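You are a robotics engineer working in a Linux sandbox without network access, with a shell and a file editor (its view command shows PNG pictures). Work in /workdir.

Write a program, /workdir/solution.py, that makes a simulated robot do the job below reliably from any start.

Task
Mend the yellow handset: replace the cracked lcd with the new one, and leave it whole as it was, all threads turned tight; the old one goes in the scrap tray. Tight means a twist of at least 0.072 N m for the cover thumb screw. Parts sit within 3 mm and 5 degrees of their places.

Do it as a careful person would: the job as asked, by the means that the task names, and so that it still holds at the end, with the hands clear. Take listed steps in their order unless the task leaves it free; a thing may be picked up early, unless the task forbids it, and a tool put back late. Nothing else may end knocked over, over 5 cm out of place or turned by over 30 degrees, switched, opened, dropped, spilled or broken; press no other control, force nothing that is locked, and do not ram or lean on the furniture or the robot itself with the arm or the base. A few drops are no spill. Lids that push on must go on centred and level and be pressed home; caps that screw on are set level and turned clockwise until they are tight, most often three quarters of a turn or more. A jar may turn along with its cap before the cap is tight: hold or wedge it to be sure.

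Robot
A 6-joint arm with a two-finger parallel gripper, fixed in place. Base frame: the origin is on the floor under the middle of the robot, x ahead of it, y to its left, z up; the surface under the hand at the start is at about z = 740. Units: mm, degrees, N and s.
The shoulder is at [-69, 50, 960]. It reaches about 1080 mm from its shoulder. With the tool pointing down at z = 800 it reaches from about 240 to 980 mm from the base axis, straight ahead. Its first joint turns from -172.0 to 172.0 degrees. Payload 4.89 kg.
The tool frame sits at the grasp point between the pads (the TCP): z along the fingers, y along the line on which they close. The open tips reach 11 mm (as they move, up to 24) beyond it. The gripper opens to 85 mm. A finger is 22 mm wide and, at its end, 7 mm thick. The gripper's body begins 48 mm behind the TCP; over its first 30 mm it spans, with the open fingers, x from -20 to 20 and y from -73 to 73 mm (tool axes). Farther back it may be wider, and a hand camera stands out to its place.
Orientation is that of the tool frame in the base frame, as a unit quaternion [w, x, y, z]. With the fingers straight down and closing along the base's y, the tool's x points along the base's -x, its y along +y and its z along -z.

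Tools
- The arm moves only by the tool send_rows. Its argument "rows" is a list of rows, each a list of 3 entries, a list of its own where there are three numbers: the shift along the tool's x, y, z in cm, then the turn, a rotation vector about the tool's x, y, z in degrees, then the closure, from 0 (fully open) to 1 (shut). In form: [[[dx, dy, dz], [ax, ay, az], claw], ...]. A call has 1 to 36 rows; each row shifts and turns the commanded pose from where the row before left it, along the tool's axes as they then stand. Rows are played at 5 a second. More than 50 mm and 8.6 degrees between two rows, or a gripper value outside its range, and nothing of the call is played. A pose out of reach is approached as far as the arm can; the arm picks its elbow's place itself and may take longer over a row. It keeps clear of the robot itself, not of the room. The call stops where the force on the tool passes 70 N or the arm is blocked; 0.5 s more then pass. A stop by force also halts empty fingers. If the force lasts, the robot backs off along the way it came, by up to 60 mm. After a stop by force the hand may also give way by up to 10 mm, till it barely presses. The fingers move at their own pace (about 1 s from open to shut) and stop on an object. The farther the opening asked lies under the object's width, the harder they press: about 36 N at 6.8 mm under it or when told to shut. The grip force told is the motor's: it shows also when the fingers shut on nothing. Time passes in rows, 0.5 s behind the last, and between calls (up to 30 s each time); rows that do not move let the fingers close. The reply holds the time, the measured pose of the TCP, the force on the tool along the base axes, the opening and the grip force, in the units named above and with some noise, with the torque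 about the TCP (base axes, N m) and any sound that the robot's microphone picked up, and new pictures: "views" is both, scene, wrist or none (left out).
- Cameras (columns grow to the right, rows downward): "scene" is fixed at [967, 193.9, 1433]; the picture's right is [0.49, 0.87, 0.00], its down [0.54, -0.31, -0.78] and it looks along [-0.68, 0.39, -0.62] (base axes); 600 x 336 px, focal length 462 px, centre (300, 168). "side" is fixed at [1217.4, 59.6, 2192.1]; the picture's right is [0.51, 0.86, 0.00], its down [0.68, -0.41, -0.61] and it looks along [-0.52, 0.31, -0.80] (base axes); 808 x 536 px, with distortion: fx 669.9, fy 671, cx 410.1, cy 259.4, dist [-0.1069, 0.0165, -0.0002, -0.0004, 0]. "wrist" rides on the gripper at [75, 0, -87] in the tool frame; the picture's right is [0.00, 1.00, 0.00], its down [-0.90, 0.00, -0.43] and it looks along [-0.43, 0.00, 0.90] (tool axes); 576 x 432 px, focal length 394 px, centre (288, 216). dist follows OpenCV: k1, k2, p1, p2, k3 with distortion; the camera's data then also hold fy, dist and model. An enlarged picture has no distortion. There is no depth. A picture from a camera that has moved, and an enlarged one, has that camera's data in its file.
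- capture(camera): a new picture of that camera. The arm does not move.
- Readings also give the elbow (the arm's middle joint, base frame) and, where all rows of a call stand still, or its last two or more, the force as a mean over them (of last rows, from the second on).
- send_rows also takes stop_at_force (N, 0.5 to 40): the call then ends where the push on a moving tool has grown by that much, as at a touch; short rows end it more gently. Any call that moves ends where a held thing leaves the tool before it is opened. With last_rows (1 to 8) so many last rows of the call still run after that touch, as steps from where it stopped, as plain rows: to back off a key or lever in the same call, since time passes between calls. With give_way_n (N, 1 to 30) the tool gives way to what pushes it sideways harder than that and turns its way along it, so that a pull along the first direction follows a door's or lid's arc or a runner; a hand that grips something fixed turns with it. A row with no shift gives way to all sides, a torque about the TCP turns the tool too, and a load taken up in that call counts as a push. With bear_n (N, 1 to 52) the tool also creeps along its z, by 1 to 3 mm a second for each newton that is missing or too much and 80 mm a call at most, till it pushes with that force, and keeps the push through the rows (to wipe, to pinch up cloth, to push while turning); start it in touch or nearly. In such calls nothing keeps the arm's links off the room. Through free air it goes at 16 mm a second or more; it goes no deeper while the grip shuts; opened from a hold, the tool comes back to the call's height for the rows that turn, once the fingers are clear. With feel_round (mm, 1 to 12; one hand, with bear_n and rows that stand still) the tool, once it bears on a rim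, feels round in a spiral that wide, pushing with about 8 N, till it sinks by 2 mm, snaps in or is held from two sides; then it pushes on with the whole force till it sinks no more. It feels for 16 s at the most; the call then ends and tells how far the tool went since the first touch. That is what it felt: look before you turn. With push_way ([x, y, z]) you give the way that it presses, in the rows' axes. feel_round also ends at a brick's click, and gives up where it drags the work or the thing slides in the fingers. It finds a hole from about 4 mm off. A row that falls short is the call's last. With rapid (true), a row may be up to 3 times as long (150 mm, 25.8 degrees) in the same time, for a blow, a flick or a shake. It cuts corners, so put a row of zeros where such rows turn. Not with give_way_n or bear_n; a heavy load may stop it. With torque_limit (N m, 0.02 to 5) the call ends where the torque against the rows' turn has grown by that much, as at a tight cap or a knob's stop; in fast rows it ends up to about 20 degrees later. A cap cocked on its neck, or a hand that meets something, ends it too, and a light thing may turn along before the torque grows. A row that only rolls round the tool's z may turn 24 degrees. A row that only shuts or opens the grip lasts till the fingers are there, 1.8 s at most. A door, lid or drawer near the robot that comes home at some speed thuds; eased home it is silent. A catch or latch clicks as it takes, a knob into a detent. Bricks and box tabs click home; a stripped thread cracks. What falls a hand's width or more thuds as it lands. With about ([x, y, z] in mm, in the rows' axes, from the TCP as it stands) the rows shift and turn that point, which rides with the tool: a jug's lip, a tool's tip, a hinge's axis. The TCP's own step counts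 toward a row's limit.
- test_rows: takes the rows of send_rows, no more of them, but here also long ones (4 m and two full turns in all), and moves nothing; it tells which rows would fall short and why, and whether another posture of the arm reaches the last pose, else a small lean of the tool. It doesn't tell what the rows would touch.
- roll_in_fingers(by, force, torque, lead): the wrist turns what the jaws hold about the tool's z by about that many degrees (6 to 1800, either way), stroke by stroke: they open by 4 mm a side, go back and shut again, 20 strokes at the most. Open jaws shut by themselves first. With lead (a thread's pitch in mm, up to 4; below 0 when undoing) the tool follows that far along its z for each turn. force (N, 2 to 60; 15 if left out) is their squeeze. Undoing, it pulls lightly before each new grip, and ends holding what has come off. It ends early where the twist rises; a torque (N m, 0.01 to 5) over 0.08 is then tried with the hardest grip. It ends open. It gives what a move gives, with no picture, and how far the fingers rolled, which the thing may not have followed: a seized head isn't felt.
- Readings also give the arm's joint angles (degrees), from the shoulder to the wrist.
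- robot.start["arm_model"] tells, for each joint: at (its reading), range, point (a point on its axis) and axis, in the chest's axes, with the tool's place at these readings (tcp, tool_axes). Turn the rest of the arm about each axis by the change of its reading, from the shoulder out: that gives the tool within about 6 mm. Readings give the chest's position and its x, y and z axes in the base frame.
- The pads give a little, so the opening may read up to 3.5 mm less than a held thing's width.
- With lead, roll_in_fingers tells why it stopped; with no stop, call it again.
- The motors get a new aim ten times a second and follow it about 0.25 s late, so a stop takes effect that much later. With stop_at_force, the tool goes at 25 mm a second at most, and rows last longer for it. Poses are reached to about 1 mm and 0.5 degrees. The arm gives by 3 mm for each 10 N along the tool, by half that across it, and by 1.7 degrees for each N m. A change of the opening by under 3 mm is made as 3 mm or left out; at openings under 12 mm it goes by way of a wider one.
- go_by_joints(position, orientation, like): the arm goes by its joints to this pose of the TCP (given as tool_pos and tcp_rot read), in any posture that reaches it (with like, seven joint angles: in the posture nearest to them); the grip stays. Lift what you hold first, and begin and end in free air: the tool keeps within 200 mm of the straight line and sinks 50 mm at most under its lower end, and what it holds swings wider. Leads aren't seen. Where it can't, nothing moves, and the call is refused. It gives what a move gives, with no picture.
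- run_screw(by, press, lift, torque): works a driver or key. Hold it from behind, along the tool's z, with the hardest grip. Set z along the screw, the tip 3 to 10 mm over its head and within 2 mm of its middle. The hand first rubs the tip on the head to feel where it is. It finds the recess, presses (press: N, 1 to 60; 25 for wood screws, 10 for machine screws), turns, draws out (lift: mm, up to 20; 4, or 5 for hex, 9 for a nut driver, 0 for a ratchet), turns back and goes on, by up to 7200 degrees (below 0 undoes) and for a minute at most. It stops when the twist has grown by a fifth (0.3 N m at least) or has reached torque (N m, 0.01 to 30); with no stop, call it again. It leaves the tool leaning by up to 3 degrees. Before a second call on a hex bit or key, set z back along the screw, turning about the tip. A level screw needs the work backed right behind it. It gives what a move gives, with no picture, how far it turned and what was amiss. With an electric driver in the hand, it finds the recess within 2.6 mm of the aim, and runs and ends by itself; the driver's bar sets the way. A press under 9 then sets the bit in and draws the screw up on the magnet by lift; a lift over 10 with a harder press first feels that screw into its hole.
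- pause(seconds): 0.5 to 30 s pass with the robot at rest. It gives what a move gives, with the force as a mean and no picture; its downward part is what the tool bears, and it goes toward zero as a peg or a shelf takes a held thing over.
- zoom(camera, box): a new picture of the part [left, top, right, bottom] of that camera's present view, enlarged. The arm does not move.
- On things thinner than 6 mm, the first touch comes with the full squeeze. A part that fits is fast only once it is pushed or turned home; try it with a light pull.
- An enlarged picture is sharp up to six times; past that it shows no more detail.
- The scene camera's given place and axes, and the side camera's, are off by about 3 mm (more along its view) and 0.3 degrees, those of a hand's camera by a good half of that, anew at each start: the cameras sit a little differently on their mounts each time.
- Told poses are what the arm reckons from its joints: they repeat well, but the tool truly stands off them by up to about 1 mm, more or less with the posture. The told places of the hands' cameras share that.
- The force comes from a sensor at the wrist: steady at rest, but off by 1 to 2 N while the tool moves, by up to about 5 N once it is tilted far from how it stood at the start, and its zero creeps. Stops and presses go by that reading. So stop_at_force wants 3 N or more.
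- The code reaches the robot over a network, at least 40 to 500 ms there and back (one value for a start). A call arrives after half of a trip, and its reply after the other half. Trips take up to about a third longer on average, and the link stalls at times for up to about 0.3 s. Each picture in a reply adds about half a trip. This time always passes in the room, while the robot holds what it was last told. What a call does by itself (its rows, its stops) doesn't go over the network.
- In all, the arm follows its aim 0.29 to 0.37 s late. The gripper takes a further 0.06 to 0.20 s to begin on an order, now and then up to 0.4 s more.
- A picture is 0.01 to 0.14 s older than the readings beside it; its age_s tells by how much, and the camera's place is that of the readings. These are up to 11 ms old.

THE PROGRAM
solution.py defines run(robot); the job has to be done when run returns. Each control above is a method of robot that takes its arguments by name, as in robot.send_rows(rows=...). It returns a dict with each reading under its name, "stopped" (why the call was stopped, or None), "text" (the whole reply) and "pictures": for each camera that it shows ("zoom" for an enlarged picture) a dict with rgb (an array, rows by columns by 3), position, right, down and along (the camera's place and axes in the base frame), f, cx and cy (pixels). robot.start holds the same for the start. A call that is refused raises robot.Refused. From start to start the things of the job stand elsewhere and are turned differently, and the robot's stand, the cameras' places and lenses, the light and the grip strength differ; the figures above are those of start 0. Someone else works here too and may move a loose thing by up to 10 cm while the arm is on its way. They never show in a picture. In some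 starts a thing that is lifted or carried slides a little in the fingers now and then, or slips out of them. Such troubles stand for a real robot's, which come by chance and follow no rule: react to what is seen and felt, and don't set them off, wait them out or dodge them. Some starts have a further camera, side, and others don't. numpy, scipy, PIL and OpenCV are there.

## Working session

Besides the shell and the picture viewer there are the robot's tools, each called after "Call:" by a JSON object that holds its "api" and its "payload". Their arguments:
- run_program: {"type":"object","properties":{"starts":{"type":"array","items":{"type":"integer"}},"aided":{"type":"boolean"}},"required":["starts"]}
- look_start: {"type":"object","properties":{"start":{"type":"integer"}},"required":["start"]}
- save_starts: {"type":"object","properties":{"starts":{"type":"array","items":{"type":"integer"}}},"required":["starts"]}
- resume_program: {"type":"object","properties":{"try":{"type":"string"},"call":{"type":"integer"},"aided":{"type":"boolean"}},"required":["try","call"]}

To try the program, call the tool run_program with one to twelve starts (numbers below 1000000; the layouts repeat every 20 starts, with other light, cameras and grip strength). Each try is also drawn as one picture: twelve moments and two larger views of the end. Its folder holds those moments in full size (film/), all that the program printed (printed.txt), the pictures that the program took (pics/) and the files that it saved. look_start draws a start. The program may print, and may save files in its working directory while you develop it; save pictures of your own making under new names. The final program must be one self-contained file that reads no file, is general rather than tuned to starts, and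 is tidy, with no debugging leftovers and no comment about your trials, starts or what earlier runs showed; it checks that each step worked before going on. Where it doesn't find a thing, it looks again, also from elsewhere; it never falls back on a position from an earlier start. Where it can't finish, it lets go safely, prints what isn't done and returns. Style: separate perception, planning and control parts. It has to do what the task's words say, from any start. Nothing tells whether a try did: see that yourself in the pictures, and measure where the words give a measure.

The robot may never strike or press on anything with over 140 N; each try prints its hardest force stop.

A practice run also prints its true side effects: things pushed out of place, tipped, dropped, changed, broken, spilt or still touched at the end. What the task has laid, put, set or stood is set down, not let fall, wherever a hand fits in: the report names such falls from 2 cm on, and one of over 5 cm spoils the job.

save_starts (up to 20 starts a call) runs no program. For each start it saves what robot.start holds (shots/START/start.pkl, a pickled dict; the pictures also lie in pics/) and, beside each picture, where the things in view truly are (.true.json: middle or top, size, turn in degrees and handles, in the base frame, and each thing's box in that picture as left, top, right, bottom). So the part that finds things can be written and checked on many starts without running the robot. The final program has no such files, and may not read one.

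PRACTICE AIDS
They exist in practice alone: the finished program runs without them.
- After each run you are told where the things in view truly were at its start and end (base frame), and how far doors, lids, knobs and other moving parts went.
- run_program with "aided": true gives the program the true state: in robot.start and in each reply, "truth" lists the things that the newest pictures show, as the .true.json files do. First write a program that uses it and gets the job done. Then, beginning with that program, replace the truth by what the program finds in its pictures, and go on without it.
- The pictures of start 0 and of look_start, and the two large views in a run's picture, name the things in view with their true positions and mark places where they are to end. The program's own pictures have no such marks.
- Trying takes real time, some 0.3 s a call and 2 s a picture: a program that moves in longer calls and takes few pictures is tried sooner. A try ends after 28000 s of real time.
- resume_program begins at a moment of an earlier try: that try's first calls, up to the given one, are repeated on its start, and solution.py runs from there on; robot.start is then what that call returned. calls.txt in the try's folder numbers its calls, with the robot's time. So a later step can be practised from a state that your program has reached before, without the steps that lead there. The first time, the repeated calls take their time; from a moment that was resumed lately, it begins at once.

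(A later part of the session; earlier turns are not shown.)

```bash
cd /workdir && wc -l dev/src/*.py && cat dev/build.sh && cat dev/x_flat.py && cat dev/src/a_geometry.py dev/src/b_parts.py
```

```text
  110 dev/src/a_geometry.py
  213 dev/src/b_parts.py
  402 dev/src/c_perception.py
  387 dev/src/d_planning.py
  181 dev/src/e_control.py
  660 dev/src/f_job.py
 1953 total
#!/bin/sh
# build.sh [extra files]: solution.py = src + extras
cd /workdir && cat dev/src/[a-z]_*.py "$@" > solution.py && python -m py_compile solution.py && wc -l solution.py

# injected drops of the flat parts
_rng = np.random.default_rng(); _done = set(); _co = Hands.carry_over
def _co2(self, place):
    key = (_S['step'], self.load.name); arm = self.arm
    if self.load not in SCREWS and key not in _done:
        _done.add(key); target = self.clear_above(place @ inv(self.held)); start = arm.aim
        floor = self.bench.ceiling(start, target, 50 if self.load.size[0] < 70 else 80, self.load) + HEADROOM
        way = [start]
        for t in [raised(p, max(0.0, floor - self.lowest_point(p))) for p in (start, target)] + [target]: way += arm.way_to(t, STEADY, way[-1])
        k = int(_rng.integers(1, len(way) - 1)); claw = arm.claw; rows = []
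        for i, p in enumerate(way[1:k + 3][:36]):
            arm.claw = claw if i < k - 1 else max(0.0, 1 - (arm.holding + 5) / 85); rows.append(arm.row_to(p))
        log('=== INJECT', self.load.name, k, len(way)); arm.note(arm.robot.send_rows(rows=rows)); arm.aim = arm.tool; arm.holding = None
        raise Dropped('injected')
    return _co(self, place)
Hands.carry_over = _co2
_steps2 = Repair.steps
Repair.steps = lambda self: (s for s in _steps2(self) if s[0] != 'putting in a thumb screw')
def print(*a):
    log('##', *a)
    if not a[0].startswith('While'): _bi.print(f"[{_S['t']:.0f}]", *a)
"""Replace the cracked LCD of the yellow handset.

The two thumb screws go into their stand; back cover, chassis and main board are laid on free
spots of the table; the old LCD goes into the scrap tray and the new one into its pocket; then
all is put back in reverse order and the screws are tightened.

Units are mm, degrees, N and N m. A pose is a 4 x 4 matrix in the base frame. A thing's frame
has its origin in the middle of its underside, with x along its length.
"""
import itertools
from collections import namedtuple
from contextlib import suppress
from dataclasses import dataclass, replace
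from functools import cached_property, lru_cache

import cv2
import numpy as np
from scipy.spatial.transform import Rotation


class Setback(Exception):
    """A step went wrong in a way that another attempt may put right."""


class Failure(Exception):
    """The job cannot go on."""


# ======================================================================================
# Geometry
# ======================================================================================

def shift(x=0.0, y=0.0, z=0.0):
    pose = np.eye(4)
    pose[:3, 3] = x, y, z
    return pose


def spin(x=0.0, y=0.0, z=0.0):
    pose = np.eye(4)
    pose[:3, :3] = Rotation.from_rotvec([x, y, z], degrees=True).as_matrix()
    return pose


def nudge(step):
    """The pose for three shifts followed by a rotation vector."""
    return shift(*step[:3]) @ spin(*step[3:])


def level(point, yaw):
    return shift(*point) @ spin(z=yaw)


DOWN = spin(y=180)
inv = np.linalg.inv


def apply(pose, points):
    return np.asarray(points, float) @ pose[:3, :3].T + pose[:3, 3]


def place_of(pose):
    return pose[:3, 3].copy()


def turn_of(pose):
    return Rotation.from_matrix(pose[:3, :3]).as_rotvec(degrees=True)


def yaw_of(pose):
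    """The heading of a thing, or of a tool that points down, told by its y axis."""
    return float(np.degrees(np.arctan2(-pose[0, 1], pose[1, 1])))


def tilt_of(pose):
    return float(np.degrees(np.arccos(min(1.0, abs(pose[2, 2])))))


def slant_of(pose):
    """The angle by which a thing is tipped over, up to 180."""
    return float(np.degrees(np.arccos(np.clip(pose[2, 2], -1, 1))))


def lean_and_yaw(tool):
    """A tool's bearing as a turn about the vertical from DOWN, followed by a lean about a level axis."""
    x, y, _ = tool[:3, 2]
    lean = np.array([y, -x, 0.0]) * tilt_of(tool) / (np.hypot(x, y) + 1e-12)
    return lean, yaw_of(spin(*-lean) @ tool)


def wrap(angle):
    return (angle + 180.0) % 360.0 - 180.0


def raised(pose, height):
    return shift(z=height) @ pose


def at_height(pose, height):
    return raised(pose, height - pose[2, 3])


def laid_flat(pose, height):
    return level((*pose[:2, 3], height), yaw_of(pose))


def lattice(xs, ys, zs):
    return np.stack(np.meshgrid(xs, ys, zs, indexing="ij"), -1).reshape(-1, 3).astype(float)


# ======================================================================================
# The things on the bench: sizes, colours and markings
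# ======================================================================================

# Colour classes, as bits.
TABLE, GREY, DARK, YELLOW, ORANGE, RED, GREEN, CYAN, BLUE, OTHER = (1 << i for i in range(10))
ANY = (1 << 10) - 1

# Mixes of red, green and blue that make one side of an edge brighter than the other.
LIGHTER, DARKER = (0.33, 0.34, 0.33), (-0.33, -0.34, -0.33)
YELLOWER, GREENER, REDDER, BLUER = (0.4, 0.4, -0.8), (-1, 1, 0), (1, -1, 0), (-1, 0, 1)
GREYER, PALER = (-2, 0, 2), (-0.4, 0.27, 0.7)

# One row per sample: where it lies, the way out across it, the mix that is brighter inside,
# and the height of the wall below it (0 for a marking).
Edges = namedtuple("Edges", "points normals mixes walls")


def edge(points, normals, z, mix, wall):
    count = len(points)
    return Edges(np.c_[points, np.full(count, z)], np.c_[normals, np.zeros(count)],
                 np.tile(np.array(mix, float), (count, 1)), np.full(count, float(wall)))


def circle(x, radius, z, mix, wall=0):
    angles = np.linspace(0, 2 * np.pi, int(4 * radius) + 8, endpoint=False)
    normals = np.c_[np.cos(angles), np.sin(angles)]
    return edge([x, 0] + radius * normals, normals, z, mix, wall)


def rectangle(x0, x1, y0, y1, z, mix, wall=0, corner=1.0, sides="nesw"):
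    """The straight sides of a rectangle (n is +y, e is +x), short of its corners."""
    points, normals = [], []
    for side in sides:
        low, high = (x0, x1) if side in "ns" else (y0, y1)
        for t in np.linspace(low + corner, high - corner, int((high - low - 2 * corner) / 2) + 2):
            points.append({"n": (t, y1), "s": (t, y0), "e": (x1, t), "w": (x0, t)}[side])
            normals.append({"n": (0, 1), "s": (0, -1), "e": (1, 0), "w": (-1, 0)}[side])
    return edge(np.array(points), np.array(normals), z, mix, wall)


def joined(*edges):
    return Edges(*(np.concatenate(column) for column in zip(*edges)))


def both_sides(x0, x1, y0, y1):
    return [(x0, x1, y0, y1), (x0, x1, -y1, -y0)]


def surround(length, width, gap=4, band=6):
    x, y = length / 2 + gap, width / 2 + gap
    return both_sides(-x, x, y, y + band) + [(x, x + band, -y, y), (-x - band, -x, -y, y)]


@dataclass(frozen=True, eq=False)
class Thing:
    name: str
    size: tuple              # length, width, height
    face: float              # height at which its colours are seen
    patches: list            # (colour classes, rectangles x0 x1 y0 y1) to find it by
    edges: Edges             # to measure it by
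    boxes: list = None       # x0 x1 y0 y1 z0 z1, where it is no plain block
    seat: tuple = None       # its place in the handset's frame
    bite: float = 0.7        # height of the fingertips over its underside in the usual grip

    @cached_property
    def corners(self):
        length, width, height = self.size
        return lattice([-length / 2, length / 2], [-width / 2, width / 2], [0, height])

    @cached_property
    def outline(self):
        """Points all over its underside."""
        return lattice(*(np.linspace(-size / 2, size / 2, 9) for size in self.size[:2]), [0])

    @cached_property
    def solids(self):
        return self.boxes or [tuple(np.c_[self.corners.min(0), self.corners.max(0)].ravel())]

    @cached_property
    def hull(self):
        """The corners of all its solids."""
        return np.concatenate([lattice(box[:2], box[2:4], box[4:]) for box in self.solids])


COVER = Thing(
    "back cover", (132, 56, 10), 10,
    [(YELLOW, both_sides(28, 58, 10, 24)), (YELLOW, both_sides(-58, -28, 13, 24)),
     (YELLOW, both_sides(-26, 26, 22, 27)), (DARK | GREY, [(-22, 22, -16, 16)]),
     (ANY & ~YELLOW, surround(132, 56, gap=14))],
    joined(rectangle(-26.4, 25.35, -20.15, 20.15, 10.5, DARKER, corner=5.5),
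           rectangle(-66, 66, -28, 28, 10, YELLOWER, wall=10, corner=11),
           circle(38.8, 5.75, 10.6, BLUER),
           rectangle(-45.05, -32.9, -11.2, 11.2, 10.6, DARKER, sides="ew")),
    seat=(0, 0, 33), bite=2.0)

CHASSIS = Thing(
    "chassis", (132, 56, 20), 18,
    [(BLUE | CYAN, both_sides(-48, -34, 11, 15)), (GREY | TABLE, [(-25, 15, -14, 14)]),
     (DARK, both_sides(-56, 56, 20, 26)), (DARK, both_sides(28, 60, 10, 20))],
    joined(rectangle(-66, 66, -28, 28, 12, DARKER, wall=12, corner=11),
           rectangle(-27.8, 25.2, -17, 17, 19.5, LIGHTER, wall=5, corner=2, sides="nsw"),
           rectangle(-49.2, -33.2, -16, 16, 19.8, BLUER, wall=5, corner=2),
           rectangle(31.7, 45.7, -7, 7, 19.2, LIGHTER, wall=5, corner=2)),
    seat=(0, 0, 21), bite=3.0)

BOARD = Thing(
    "main board", (122, 46, 4), 3,
    [(GREEN, [(-58, -24, -20, 20)]), (GREEN, [(18, 58, -20, 6)]),
     (ANY & ~GREEN, [(-19, 13, -20, 20)]), (GREY | TABLE, [(26, 44, 10, 18)])],
    joined(rectangle(-61, -22, -23, 23, 2, GREENER, wall=2, sides="nsw"),
           rectangle(16, 61, -23, 23, 2, GREENER, wall=2, sides="nse"),
           rectangle(-22.3, 16.3, -23, 23, 4.2, REDDER, wall=2, sides="ew"),
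           rectangle(24.1, 46.2, 9, 20.1, 4.1, LIGHTER, wall=2)),
    seat=(0, 0, 26), bite=-1.0)

LCD_TAB = rectangle(12, 23.5, -8.05, 8.05, 5.2, REDDER, sides="nsw")

NEW_LCD = Thing(
    "new LCD", (47, 40, 5), 5,
    [(GREEN, [(-8.7, -0.7, -4, 4)]), (ORANGE, [(14, 21, -5, 5)]),
     (GREY | TABLE, both_sides(-20, 20, 11, 17))],
    joined(circle(-4.4, 7.25, 5.2, GREENER), LCD_TAB,
           rectangle(12, 23.5, -8, 8, 5.2, REDDER, sides="e"),
           rectangle(-23.5, 23.5, -20, 20, 5, PALER, wall=5)),
    seat=(22.5, 0, 21))

OLD_LCD = Thing(
    "old LCD", (47, 40, 5), 5,
    [(ORANGE, [(14, 21, -5, 5)]), (GREY | TABLE, both_sides(-20, 20, 11, 17)),
     (GREY | TABLE, both_sides(13, 21, 11, 17)), (ANY & ~GREEN, [(-8.7, -0.7, -4, 4)]),
     (GREY | TABLE | DARK, [(-21, -12, -17, 17)])],
    joined(LCD_TAB, rectangle(-23.5, 23.5, -20, 20, 5, PALER, wall=5)),
    seat=(22.5, 0, 21))

STAND_HOLES = (-17.0, 17.0)

STAND = Thing(
    "screw stand", (60, 30, 12), 12,
    [(GREY, [(-27, 0, -12, 12)]), (GREY, [(0, 27, -12, 12)]),
     (ANY & ~GREY, both_sides(-30, 30, 19, 25)),
     (ANY & ~GREY, [(34, 40, -15, 15), (-40, -34, -15, 15)])],
    rectangle(-30, 30, -15, 15, 12.3, GREYER, wall=0.5, corner=2))

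TRAY_FLOOR = 4.0

TRAY = Thing(
    "scrap tray", (110, 100, 24), 18,
    [(RED, both_sides(-48, 48, 30, 44)), (RED, [(34, 50, -40, 40), (-50, -34, -40, 40)]),
     *((ANY & ~RED, [band]) for band in surround(110, 100, gap=10))],
    rectangle(-55, 55, -50, 50, 24, REDDER, wall=10, corner=10),
    boxes=[(-55, 55, -50, 50, 0, TRAY_FLOOR), (-55, 55, 45, 50, 0, 24), (-55, 55, -50, -45, 0, 24),
           (50, 55, -50, 50, 0, 24), (-55, -50, -50, 50, 0, 24)])


def parts_rest(name, length, width, rail):
    x, y = length / 2, width / 2
    return Thing(
        name, (length, width, 12), 5,
        [(CYAN | BLUE, [(3 - x, x - 3, 3 - y, y - 3)]),
         *((ANY & ~(CYAN | BLUE), [band]) for band in surround(length, width))],
        rectangle(-x, x, -y, y, 3, BLUER, wall=1, corner=2),
        boxes=[(-x, x, -y, y, 0, 3), (4 - x, x - 4, rail - 3, rail + 3, 0, 12),
               (4 - x, x - 4, -rail - 3, 3 - rail, 0, 12)])


SHORT_REST = parts_rest("short parts rest", 80, 58, 17)
LONG_REST = parts_rest("long parts rest", 290, 64, 20)

# The handset's frame lies on the table under its middle, with x toward its camera end.
JIG_BOXES = [(-88, 88, -42, 42, 0, 6), (-72, 72, -28, 28, 0, 21),
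             (-54, -38, -35, 35, 0, 24), (38, 54, -35, 35, 0, 24), (-73, 73, -16, 16, 0, 21)]
LEAFLET_FOOT = 185.0    # the leaflet's stand begins at this y or farther back,
LEAFLET_SLOPE = 0.73    # and leans away from the handset by so much for each mm of height
POSTS = (-56.0, 53.0)
POST_TOP = 41.0

SCREW_SHANK = 7.0
SCREW_HEAD = 11.5       # from its tip to the middle of its head
SCREW_PITCH = 0.7
SCREW_TRAVEL = 4.0      # from where its thread takes to where it is tight
LEANING = 48.0          # the slant of a screw that rests on its tip and on the rim of its head

# A screw's frame has its origin in the tip of its shank.
SCREWS = tuple(Thing("thumb screw", (15, 15, 16), 16, [], None,
                     boxes=[(-7.5, 7.5, -7.5, 7.5, SCREW_SHANK, 16), (-1, 1, -1, 1, 0, SCREW_SHANK)],
                     seat=(post, 0, 36), bite=SCREW_SHANK + 1.5) for post in POSTS)

LCDS = (OLD_LCD, NEW_LCD)
LAYERS = (COVER, CHASSIS, BOARD)                    # over the LCD, from the top down
FITTINGS = (TRAY, SHORT_REST, LONG_REST, STAND)     # these always stand flat on the table


# ======================================================================================
# The hand's shape, in the tool's frame
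# ======================================================================================

FULL_GAP = 85.0


def tip_reach(gap):
    """How far the fingertips reach past the TCP; the fingers swing on links as they close."""
    return np.sqrt(57.5 ** 2 - (37 - (FULL_GAP - gap) / 2) ** 2) - 32.9


def finger_sections(gap):
    """Cross sections of one finger from its tip upward: z, half width, inner y, outer y."""
    tip, inner = tip_reach(gap), gap / 2
    return np.array([(tip, 11, inner, inner + 7), (tip - 20, 11, inner, inner + 13),
                     (tip - 37, 11, inner, inner + 15), (tip - 45, 17, inner, inner + 28),
                     (-48, 20, inner - 6, 73)])
```

```bash
cd /workdir && cat dev/src/d_planning.py
```

```text
# ======================================================================================
# Planning
# ======================================================================================

HEADROOM = 7.0      # between what is carried and what it passes over
HOVER = 30.0        # from where the hand makes its last approach
MOST_LEAN = 36.0    # of the hand, from straight down
PROBE_GAP = 8.0     # of the fingers, when their tips are to feel or press
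FLUSH = 2.1         # a thing that is seen within this of a height lies there

Grip = namedtuple("Grip", "tool width opening")     # the tool's pose in the thing's frame


class Kinematics:
    """Tells which poses the arm reaches in its present posture, and with which joint angles."""

    def __init__(self, start, tool):
        model = start["arm_model"]
        chest = np.array(start["chest axes"], float)
        self.points = np.array(model["point"]) @ chest + start["chest position"]
        self.axes = np.array(model["axis"]) @ chest
        self.home, self.tool = np.array(model["at"], float), tool
        margins = np.array([3, 3, -1, 8, 3, 3, 5])
        self.low, self.high = np.array(model["range"], float).T + [margins, -margins]
        self.low[1] = -7.0      # an upper arm that leans farther back meets the robot's stand

    def bearing(self, tool):
        x, y, _ = place_of(tool) - self.points[0]
        return np.degrees(np.arctan2(y, x))

    def forward(self, joints):
        """The tool's pose, and the points and axes of the joints."""
        motion, points, axes = np.eye(4), [], []
        for point, axis, angle in zip(self.points, self.axes, joints - self.home):
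            points.append(apply(motion, point))
            axes.append(motion[:3, :3] @ axis)
            motion = motion @ shift(*point) @ spin(*(axis * angle)) @ shift(*-point)
        return motion @ self.tool, np.array(points), np.array(axes)

    def solve(self, tool):
        lever = 300.0
        joints = self.home.copy()
        swing = wrap(self.bearing(tool) - self.bearing(self.tool))
        joints[[0, 6]] += swing, swing - yaw_of(tool) + yaw_of(self.tool)
        for _ in range(20):
            pose, points, axes = self.forward(joints)
            error = np.r_[place_of(tool) - place_of(pose), lever * np.radians(turn_of(tool @ inv(pose)))]
            if np.linalg.norm(error) < 0.5:
                joints[6] = wrap(joints[6])
                return joints if np.all((joints > self.low) & (joints < self.high)) else None
            slopes = np.c_[np.cross(axes, place_of(pose) - points), lever * axes].T
            step = np.degrees(slopes.T @ np.linalg.solve(slopes @ slopes.T + 25 * np.eye(6), error))
            joints += step / max(1.0, np.abs(step).max() / 20)
        return None

    def reaches(self, *tools, elbow=0.0):
        """Whether all the poses are reached with the elbow bent by at least so much."""
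        return all(joints is not None and joints[3] >= elbow for joints in map(self.solve, tools))

    def with_roll(self, point, roll):
        """The tool straight down at a point, with its last joint at the given angle."""
        for yaw in (0, 180):
            joints = self.solve(level(point, yaw) @ DOWN)
            if joints is not None:
                return level(point, yaw + joints[6] - roll) @ DOWN
        raise Failure("a place that has to be worked at is out of reach")


@lru_cache
def hand_points(*gaps):
    """Points that fill the fingers at these gaps and outline hand, wrist and camera."""
    points = [lattice([-20, 0, 20], np.linspace(-73, 73, 15), [-48]), lattice([-45, 45], [-45, 45], [-120, -250]),
              lattice([55, 75, 95], [-25, 0, 25], [-76]), lattice([105], [-25, 0, 25], [-98])]
    for gap in gaps:
        sections = finger_sections(gap)
        for height in (0, 3, 6, 10, 15, 20, 26, 32, 38, 45, 52):
            z = sections[0, 0] - height
            half, inner, outer = (np.interp(-z, -sections[:, 0], column) for column in sections.T[1:])
            ys = np.linspace(inner, outer, 3)
            points.append(lattice(np.linspace(-half, half, 7), np.r_[ys, -ys], [z]))
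    return np.concatenate(points)


def usual_grip(thing, turn, along=0.0):
    width = thing.size[1]
    tool = shift(along, 0, thing.bite + tip_reach(width)) @ spin(z=turn) @ DOWN
    return Grip(tool, width, width + 11)


def grip_choices(thing, to_seat):
    """Ways to take a flat thing by two opposite sides, each with a cost. Those to_seat leave
    the fingers room in the handset."""
    length, width, height = thing.size
    turns = (0, 180) if to_seat or length > 70 else (0, 90, 180, 270)
    alongs = (0, -4, 4) if to_seat else (0, -4, 4, -8, 8, -13, 13, -18, 18, -26, 26, -35, 35, -45, 45)
    pitches = (0,) if to_seat else (0, -10, 10, -20, 20, -30, 30)
    bites = {thing.bite} | {b for b in (-4, -2, 0, 0.7, 1.5, 2.5, 4.5, 6.5, 8) if b > thing.bite or not to_seat}
    pad = lattice(np.arange(-10.5, 11), [0], np.arange(0.25, 16, 0.5))
    for turn, along, pitch, bite in itertools.product(turns, alongs, pitches, bites):
        across, side = (width, length) if turn % 180 == 0 else (length, width)
        tips = shift(along, 0, bite) @ spin(y=pitch)
        x, _, z = apply(tips, pad).T
        contact = 0.5 * np.sum((np.abs(x) < side / 2) & (z > 0) & (z < min(height, 11)))
        if contact < 40:
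            continue
        cost = 0.3 * abs(along) + 0.2 * abs(pitch) + 0.3 * abs(bite - thing.bite) \
            + 0.15 * max(0, 90 - contact) + (2 if turn % 180 else 0)
        tool = spin(z=turn) @ tips @ shift(z=tip_reach(across)) @ DOWN
        yield cost, Grip(tool, across, across + 11)
        yield cost + 3, Grip(tool, across, across + 6)


def turning_grips(screw, slant, goal, clearance):
    """Ways to take a fallen screw across its head so that the hand can turn it from its slant
    to the goal, each with a cost. There the fingertips must be so much higher than its lowest point."""
    width = screw.size[1]
    core = lattice([0], [0], np.arange(SCREW_SHANK + 0.25, screw.size[2], 0.5))
    ups = np.array([spin(y=angle)[2, :3] for angle in (slant, goal)]).T
    floors = (screw.hull @ ups).min(0) + (0.8, clearance)
    for lean in np.linspace(-MOST_LEAN, MOST_LEAN, 19):
        steepest = max(abs(lean), abs(lean - slant + goal))
        frame = shift(z=SCREW_HEAD) @ spin(y=lean - slant)
        for x, depth in itertools.product(range(-12, 13), np.arange(0, 10, 0.5)) if steepest <= MOST_LEAN else ():
            tips = frame @ shift(x, 0, -depth)
            along, _, up = apply(inv(tips), core).T
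            contact = 0.5 * np.sum((np.abs(along) < 9) & (up > 1.2))    # well inside the pad
            spare = (apply(tips, [(-11, 0, 0), (11, 0, 0)]) @ ups - floors).min()
            if contact >= 3 and spare >= 0:
                cost = 0.1 * (steepest + abs(x)) - min(contact, 7.5) - min(spare, 1.0)
                for turn in (0, 180):
                    yield cost, Grip(tips @ shift(z=tip_reach(width)) @ spin(z=turn) @ DOWN, width, width + 11)


def plain_grips(screw, pose):
    """Ways to take a fallen screw from straight above, however it lies, each with a cost."""
    head = apply(pose, (0, 0, SCREW_HEAD))
    for yaw, x, depth in itertools.product(range(0, 360, 15), (0, -3, 3, -6, 6), (3.5, 5.5, 2)):
        askew = abs(spin(z=yaw)[:3, 1] @ pose[:3, 2])
        width = screw.size[1] + 8 * askew
        tool = level(head, yaw) @ shift(x, 0, tip_reach(width) - depth) @ DOWN
        cost = 0.3 * abs(x) + abs(depth - 3.5) + 6 * min(askew, 1.3 - askew)
        yield cost, Grip(inv(pose) @ tool, width, width + 7)


class Bench:
    """What is known of the workplace, and the plans that follow from it."""

    CELL = 4.0
    XS, YS = np.arange(-400, 401, CELL), np.arange(-320, 121, CELL)

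    def __init__(self, kinematics, handset):
        self.kinematics, self.handset = kinematics, handset
        self.poses = {thing: self.seat(thing) for thing in (*SCREWS, *LAYERS, OLD_LCD)}
        self.cells = apply(handset, lattice(self.XS, self.YS, [0])).reshape(len(self.XS), -1, 3)
        self.bare = np.zeros(self.cells.shape[:2], bool)

    @property
    def table(self):
        return self.handset[2, 3]

    def seat(self, thing):
        return self.handset @ shift(*thing.seat)

    def in_seat(self, thing, pose, sideways=2.0, height=FLUSH):
        apart = offset(thing, pose, self.seat(thing))
        return apart[0] < sideways and apart[1] < height

    def in_tray(self, pose):
        corners = apply(inv(self.poses[TRAY]) @ pose, OLD_LCD.corners)
        return np.all(np.abs(corners[:, :2]) < np.array(TRAY.size[:2]) / 2) and corners[:, 2].min() < TRAY_FLOOR + 5

    def on_jig(self, thing):
        """Whether a thing lies on the jig, or right beside it."""
        x, y, _ = np.abs(apply(inv(self.handset) @ self.poses[thing], thing.outline)).T
        return np.maximum(x - 88, y - 42).min() < 15

    def within_workplace(self, pose):
        """The things of this job lie neither on the leaflet nor in the next workplace."""
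        x, y, _ = place_of(inv(self.handset) @ pose)
        return abs(x) < 440 and -330 < y < 250

    def note_bare_table(self, view):
        self.bare |= view.sample(view.colours, self.cells) == TABLE

    def note_obstacle(self, pose, radius):
        self.bare &= np.linalg.norm(self.cells[..., :2] - pose[:2, 3], axis=-1) > radius

    def solids(self, without=None):
        """All known obstacles, as frames with a box in each."""
        found = [(self.handset, box) for box in JIG_BOXES]
        found += [(self.handset, (x - 3.5, x + 3.5, -3.5, 3.5, 0, POST_TOP)) for x in POSTS]
        return found + [(pose, box) for thing, pose in self.poses.items() if thing is not without
                        for box in thing.solids]

    def toward_leaflet(self, points):
        """The nearest y at which the leaflet's foot could stand without touching the points."""
        _, y, z = apply(inv(self.handset), points).T
        return (y - LEAFLET_SLOPE * z).max()

    def room(self, points, without=None):
        """How much room the points have to the sides; negative if they run into something."""
        if points[:, 2].min() < self.table - 0.2:
            return -1.0
        before_leaflet = [apply(pose, thing.hull) for thing, pose in self.poses.items() if thing is not LONG_REST]
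        least = max(LEAFLET_FOOT, *map(self.toward_leaflet, before_leaflet)) - self.toward_leaflet(points)
        for frame, box in self.solids(without):
            local = apply(inv(frame), points)
            low, high = np.array(box[::2]), np.array(box[1::2])
            outside = np.maximum(low - local, local - high)[local[:, 2] < high[2] + 0.5]
            least = min(least, outside[:, :2].max(1).min(initial=np.inf))
        return least

    def ceiling(self, start, end, radius, without=None):
        """The height of the tallest thing near the straight way between two poses."""
        way = np.linspace(place_of(start), place_of(end), 25)
        top = self.table + 15
        for frame, box in self.solids(without):
            local = apply(inv(frame), way)[:, :2]
            if np.maximum(box[0:4:2] - local, local - box[1:4:2]).max(1).min() < radius:
                top = max(top, apply(frame, lattice(box[:2], box[2:4], box[4:]))[:, 2].max())
        return top

    def floor_under(self, points, without=None):
        """The height of the table, or of what stands level on it, at each of the points."""
        heights = np.full(len(points), self.table)
        for frame, (x0, x1, y0, y1, _, top) in self.solids(without):
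            x, y, _ = apply(inv(frame), points).T
            over = (x > x0) & (x < x1) & (y > y0) & (y < y1)
            heights[over] = np.maximum(heights[over], frame[2, 3] + top)
        return heights

    def resting_places(self, screw, point, radius):
        """Where around a point the head of a fallen screw may lie."""
        ticks = np.arange(-radius, radius + 0.1)
        places = point + lattice(ticks, ticks, [0]) @ self.handset[:3, :3].T
        places[:, 2] = self.floor_under(places, without=screw) + 7
        other = next(apply(self.poses[other], (0, 0, SCREW_HEAD)) for other in SCREWS if other is not screw)
        return places[np.linalg.norm((places - other)[:, :2], axis=1) > 12]

    def settled(self, screw, pose):
        """A screw that is seen about as low as what lies under it is taken to rest on that."""
        hull = apply(pose, screw.hull)
        gap = hull[:, 2].min() - self.floor_under(apply(pose, [(0, 0, SCREW_HEAD)]), without=screw)[0]
        return raised(pose, -gap) if abs(gap) < 1.5 else pose

    def fits(self, thing, grip, pose):
        """Whether the hand can come to, and go from, a grip on the thing in that pose."""
        tool = pose @ grip.tool
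        return self.room(apply(tool, hand_points(grip.width, grip.opening)), without=thing) > 1.5 \
            and self.kinematics.reaches(tool, tool @ shift(z=-HOVER), raised(tool, 60))

    def plan_turn(self, screw, hole):
        """A grip on a fallen screw and a place for it that is a step nearer to upright in its
        hole: from its top onto its side, from there onto its tip and rim, and then into the hole."""
        pose = self.poses[screw]
        slant = slant_of(pose)
        if slant < 2 * MOST_LEAN - 4:
            goal, clearance, point = 0.0, 5.0, hole + (0, 0, 2.5)
        else:
            goal, clearance = (LEANING + 2, 0.8) if slant < 2 * MOST_LEAN + LEANING else (slant - 70, -3.0)
            point = place_of(self.plan_spot(screw, inv(usual_grip(screw, 0).tool), pose))
            point[2] += max(0.0, -clearance) + 0.5 - apply(spin(y=goal), screw.hull)[:, 2].min()
        rolls = range(0, 360, 45) if tilt_of(pose) < 8 else (0,)
        places = [level(point, heading) @ spin(y=goal) for heading in range(0, 360, 20)]
        grips = sorted(turning_grips(screw, slant, goal, clearance), key=lambda choice: choice[0])
        for (_, grip), roll in itertools.product(grips[:400], rolls):
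            if self.fits(screw, grip, pose @ spin(z=roll)):
                yaw = yaw_of(pose @ spin(z=roll) @ grip.tool)
                places.sort(key=lambda place: abs(wrap(yaw_of(place @ grip.tool) - yaw))
                            - 200 * (place @ grip.tool)[:3, 2] @ self.handset[:3, 1])
                for place in places:
                    if self.fits(screw, grip, place):
                        return pose @ spin(z=roll), grip, place
        return None

    def plan_plain_grip(self, screw):
        choices = sorted(plain_grips(screw, self.poses[screw]), key=lambda choice: choice[0])
        return next((grip for _, grip in choices if self.fits(screw, grip, self.poses[screw])), None)

    def plan_grip(self, thing, pose, yaw, to_seat=False):
        """The best grip on a thing for a hand that now has this yaw, or None."""
        def effort(grip):
            tool = pose @ grip.tool
            return 0.1 * tilt_of(tool) + 0.005 * abs(wrap(yaw_of(tool) - yaw))

        def feasible(grip):
            tool = pose @ grip.tool
            needed = [tool, tool @ shift(z=-HOVER)] + [self.seat(thing) @ grip.tool] * to_seat
            return tilt_of(tool) < MOST_LEAN + 2 and self.kinematics.reaches(*needed)

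        if self.in_seat(thing, pose, 3.0, 3.5):
            choices = [(0, usual_grip(thing, turn)) for turn in (0, 180)]
        else:
            choices = []
            for cost, grip in grip_choices(thing, to_seat):
                room = self.room(apply(pose @ grip.tool, hand_points(grip.width, grip.opening)), without=thing)
                if room > 1.0:
                    choices.append((cost + 2 * max(0.0, 4 - room), grip))
        choices.sort(key=lambda choice: choice[0] + effort(choice[1]))
        return next((grip for _, grip in choices if feasible(grip)), None)

    def plan_drag(self, thing, yaw):
        """For a thing that leaves the fingers no room: the tool pose in which their tips press
        on it, and the level way by which they draw it into the open. None if there is none."""
        pose, hand = self.poses[thing], hand_points(PROBE_GAP)
        shadow = apply(pose, thing.outline) * (1, 1, 0) + (0, 0, self.table + 1)

        def room(way):
            return self.room(shadow + way, without=thing)

        not_downhill = [unit for unit in directions([90], 15) if unit @ pose[:3, 2] < 0.15]
        ways = [length * unit for length in (15, 30, 45, 60, 80) for unit in not_downhill]
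        ways = [way for way in ways if min(room(way / 4), room(way / 2), room(way)) > min(room(0), 1) - 1]
        ways.sort(key=lambda way: 0.15 * np.linalg.norm(way) - min(room(way), 20))
        yaws = sorted(yaw_of(pose) + np.arange(0, 360, 90), key=lambda other: abs(wrap(other - yaw)))
        for way, x, y, heading in itertools.product(ways, (0, -0.3, 0.3), (0, -0.25, 0.25), yaws):
            tips = level(apply(pose, np.multiply((x, y, 1), thing.size)), heading)
            path = [tips, at_height(shift(*way) @ tips, self.table + thing.size[2])]
            tools = [point @ shift(z=tip_reach(PROBE_GAP)) @ DOWN for point in path]
            if all(self.room(apply(tool, hand), without=thing) > 1.5 for tool in tools) \
                    and self.kinematics.reaches(*tools, raised(tools[0], 60)):
                return tools[0], way
        return None

    def footprints(self, solids, thing, margins):
        """The cells where the thing, lying along the handset, comes within margins of the solids."""
        taken = np.zeros(self.bare.shape, np.uint8)
        for frame, (x0, x1, y0, y1, _, _) in solids:
            x, y, _ = np.moveaxis(apply(inv(frame), self.cells), -1, 0)
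            taken |= (x > x0) & (x < x1) & (y > y0) & (y < y1)
        return self.widened(taken, thing, margins)

    def widened(self, cells, thing, margins):
        extent = [int((size + 2 * margin) / self.CELL) | 1 for size, margin in zip(thing.size, margins)]
        return cv2.dilate(cells, np.ones(extent, np.uint8)) > 0

    def plan_spot(self, thing, held, near):
        """A free, level place for a thing that is held so in the tool's frame: close to where it
        is, and with little to carry it over."""
        margins = np.array([12 if thing.size[0] > 70 else 26, 26])
        unknown = cv2.morphologyEx((~self.bare).astype(np.uint8), cv2.MORPH_OPEN, np.ones((3, 3)))
        unknown[[0, -1]] = unknown[:, [0, -1]] = 1
        free = ~(self.widened(unknown, thing, margins) | self.footprints(self.solids(thing), thing, margins + 12))
        loose = [(pose, box) for other, pose in self.poses.items() for box in other.solids
                 if other is not thing and not self.on_jig(other)]
        under = self.footprints(loose, thing, (4, 4))
        here = np.unravel_index(np.linalg.norm(self.cells - place_of(near), axis=-1).argmin(), free.shape)
        ends = np.argwhere(free)[::3]
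        ways = np.linspace(np.broadcast_to(here, ends.shape), ends, 20).round().astype(int)
        costs = np.linalg.norm(ends - here, axis=1) * (1 + 4 * under[ways[..., 0], ways[..., 1]].mean(0))
        yaws = sorted((yaw_of(self.handset) + turn for turn in (0, 180)),
                      key=lambda yaw: abs(wrap(yaw - yaw_of(near))))
        for (i, j), yaw in itertools.product(ends[np.argsort(costs)], yaws):
            spot = level(self.cells[i, j], yaw)
            if self.kinematics.reaches(spot @ inv(held), raised(spot @ inv(held), 130), elbow=30):
                return spot
        raise Failure(f"there is no free spot for the {thing.name}")

    def plan_scrap_place(self, held, yaw):
        """Where in the tray the held LCD goes; it leans only if the tray is hard to reach."""
        tray, hand = self.poses[TRAY], hand_points(40, 52)
        shifts = sorted(itertools.product((0, -10, 10, -20, 20), repeat=2), key=lambda s: np.hypot(*s))
        turns = sorted((0, 90, 180, 270), key=lambda turn: abs(wrap(yaw_of(tray) + turn - yaw)))
        outward = spin(z=self.kinematics.bearing(tray))
        for lean, (x, y), turn in itertools.product((0, 6, 12, 18), shifts, turns):
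            place = shift(*apply(tray, (x, y, TRAY_FLOOR))) @ outward @ spin(y=-lean) \
                @ inv(outward) @ spin(z=yaw_of(tray) + turn)
            points = np.r_[apply(place, OLD_LCD.corners), apply(place @ inv(held), hand)]
            lift = self.table + TRAY_FLOOR - points[:, 2].min()
            tool = raised(place, lift) @ inv(held)
            if self.room(points + (0, 0, lift + 1), without=OLD_LCD) > 4 \
                    and self.kinematics.reaches(tool, raised(tool, 60)):
                return raised(place, lift)
        raise Failure("there is no place in the scrap tray that the hand can reach")


def plan_look(kinematics, point, height, yaw, sideways=0.0, bench=None):
    """A tool pose from which the hand camera has the point in the middle of its picture,
    with a yaw as near to the given one as the arm and the leaflet allow."""
    for share, turn in itertools.product((1, 0.8, 1.4, 2), (0, 30, -30, 60, -60, 90, -90, 135, -135, 180)):
        ahead = 75 - 0.45 * (share * height + 87)
        tool = level(point, yaw + turn) @ shift(ahead, sideways, share * height) @ DOWN
        if (bench is None or bench.toward_leaflet([place_of(tool)]) < LEAFLET_FOOT - 60) and kinematics.reaches(tool):
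            return tool
    return None
```

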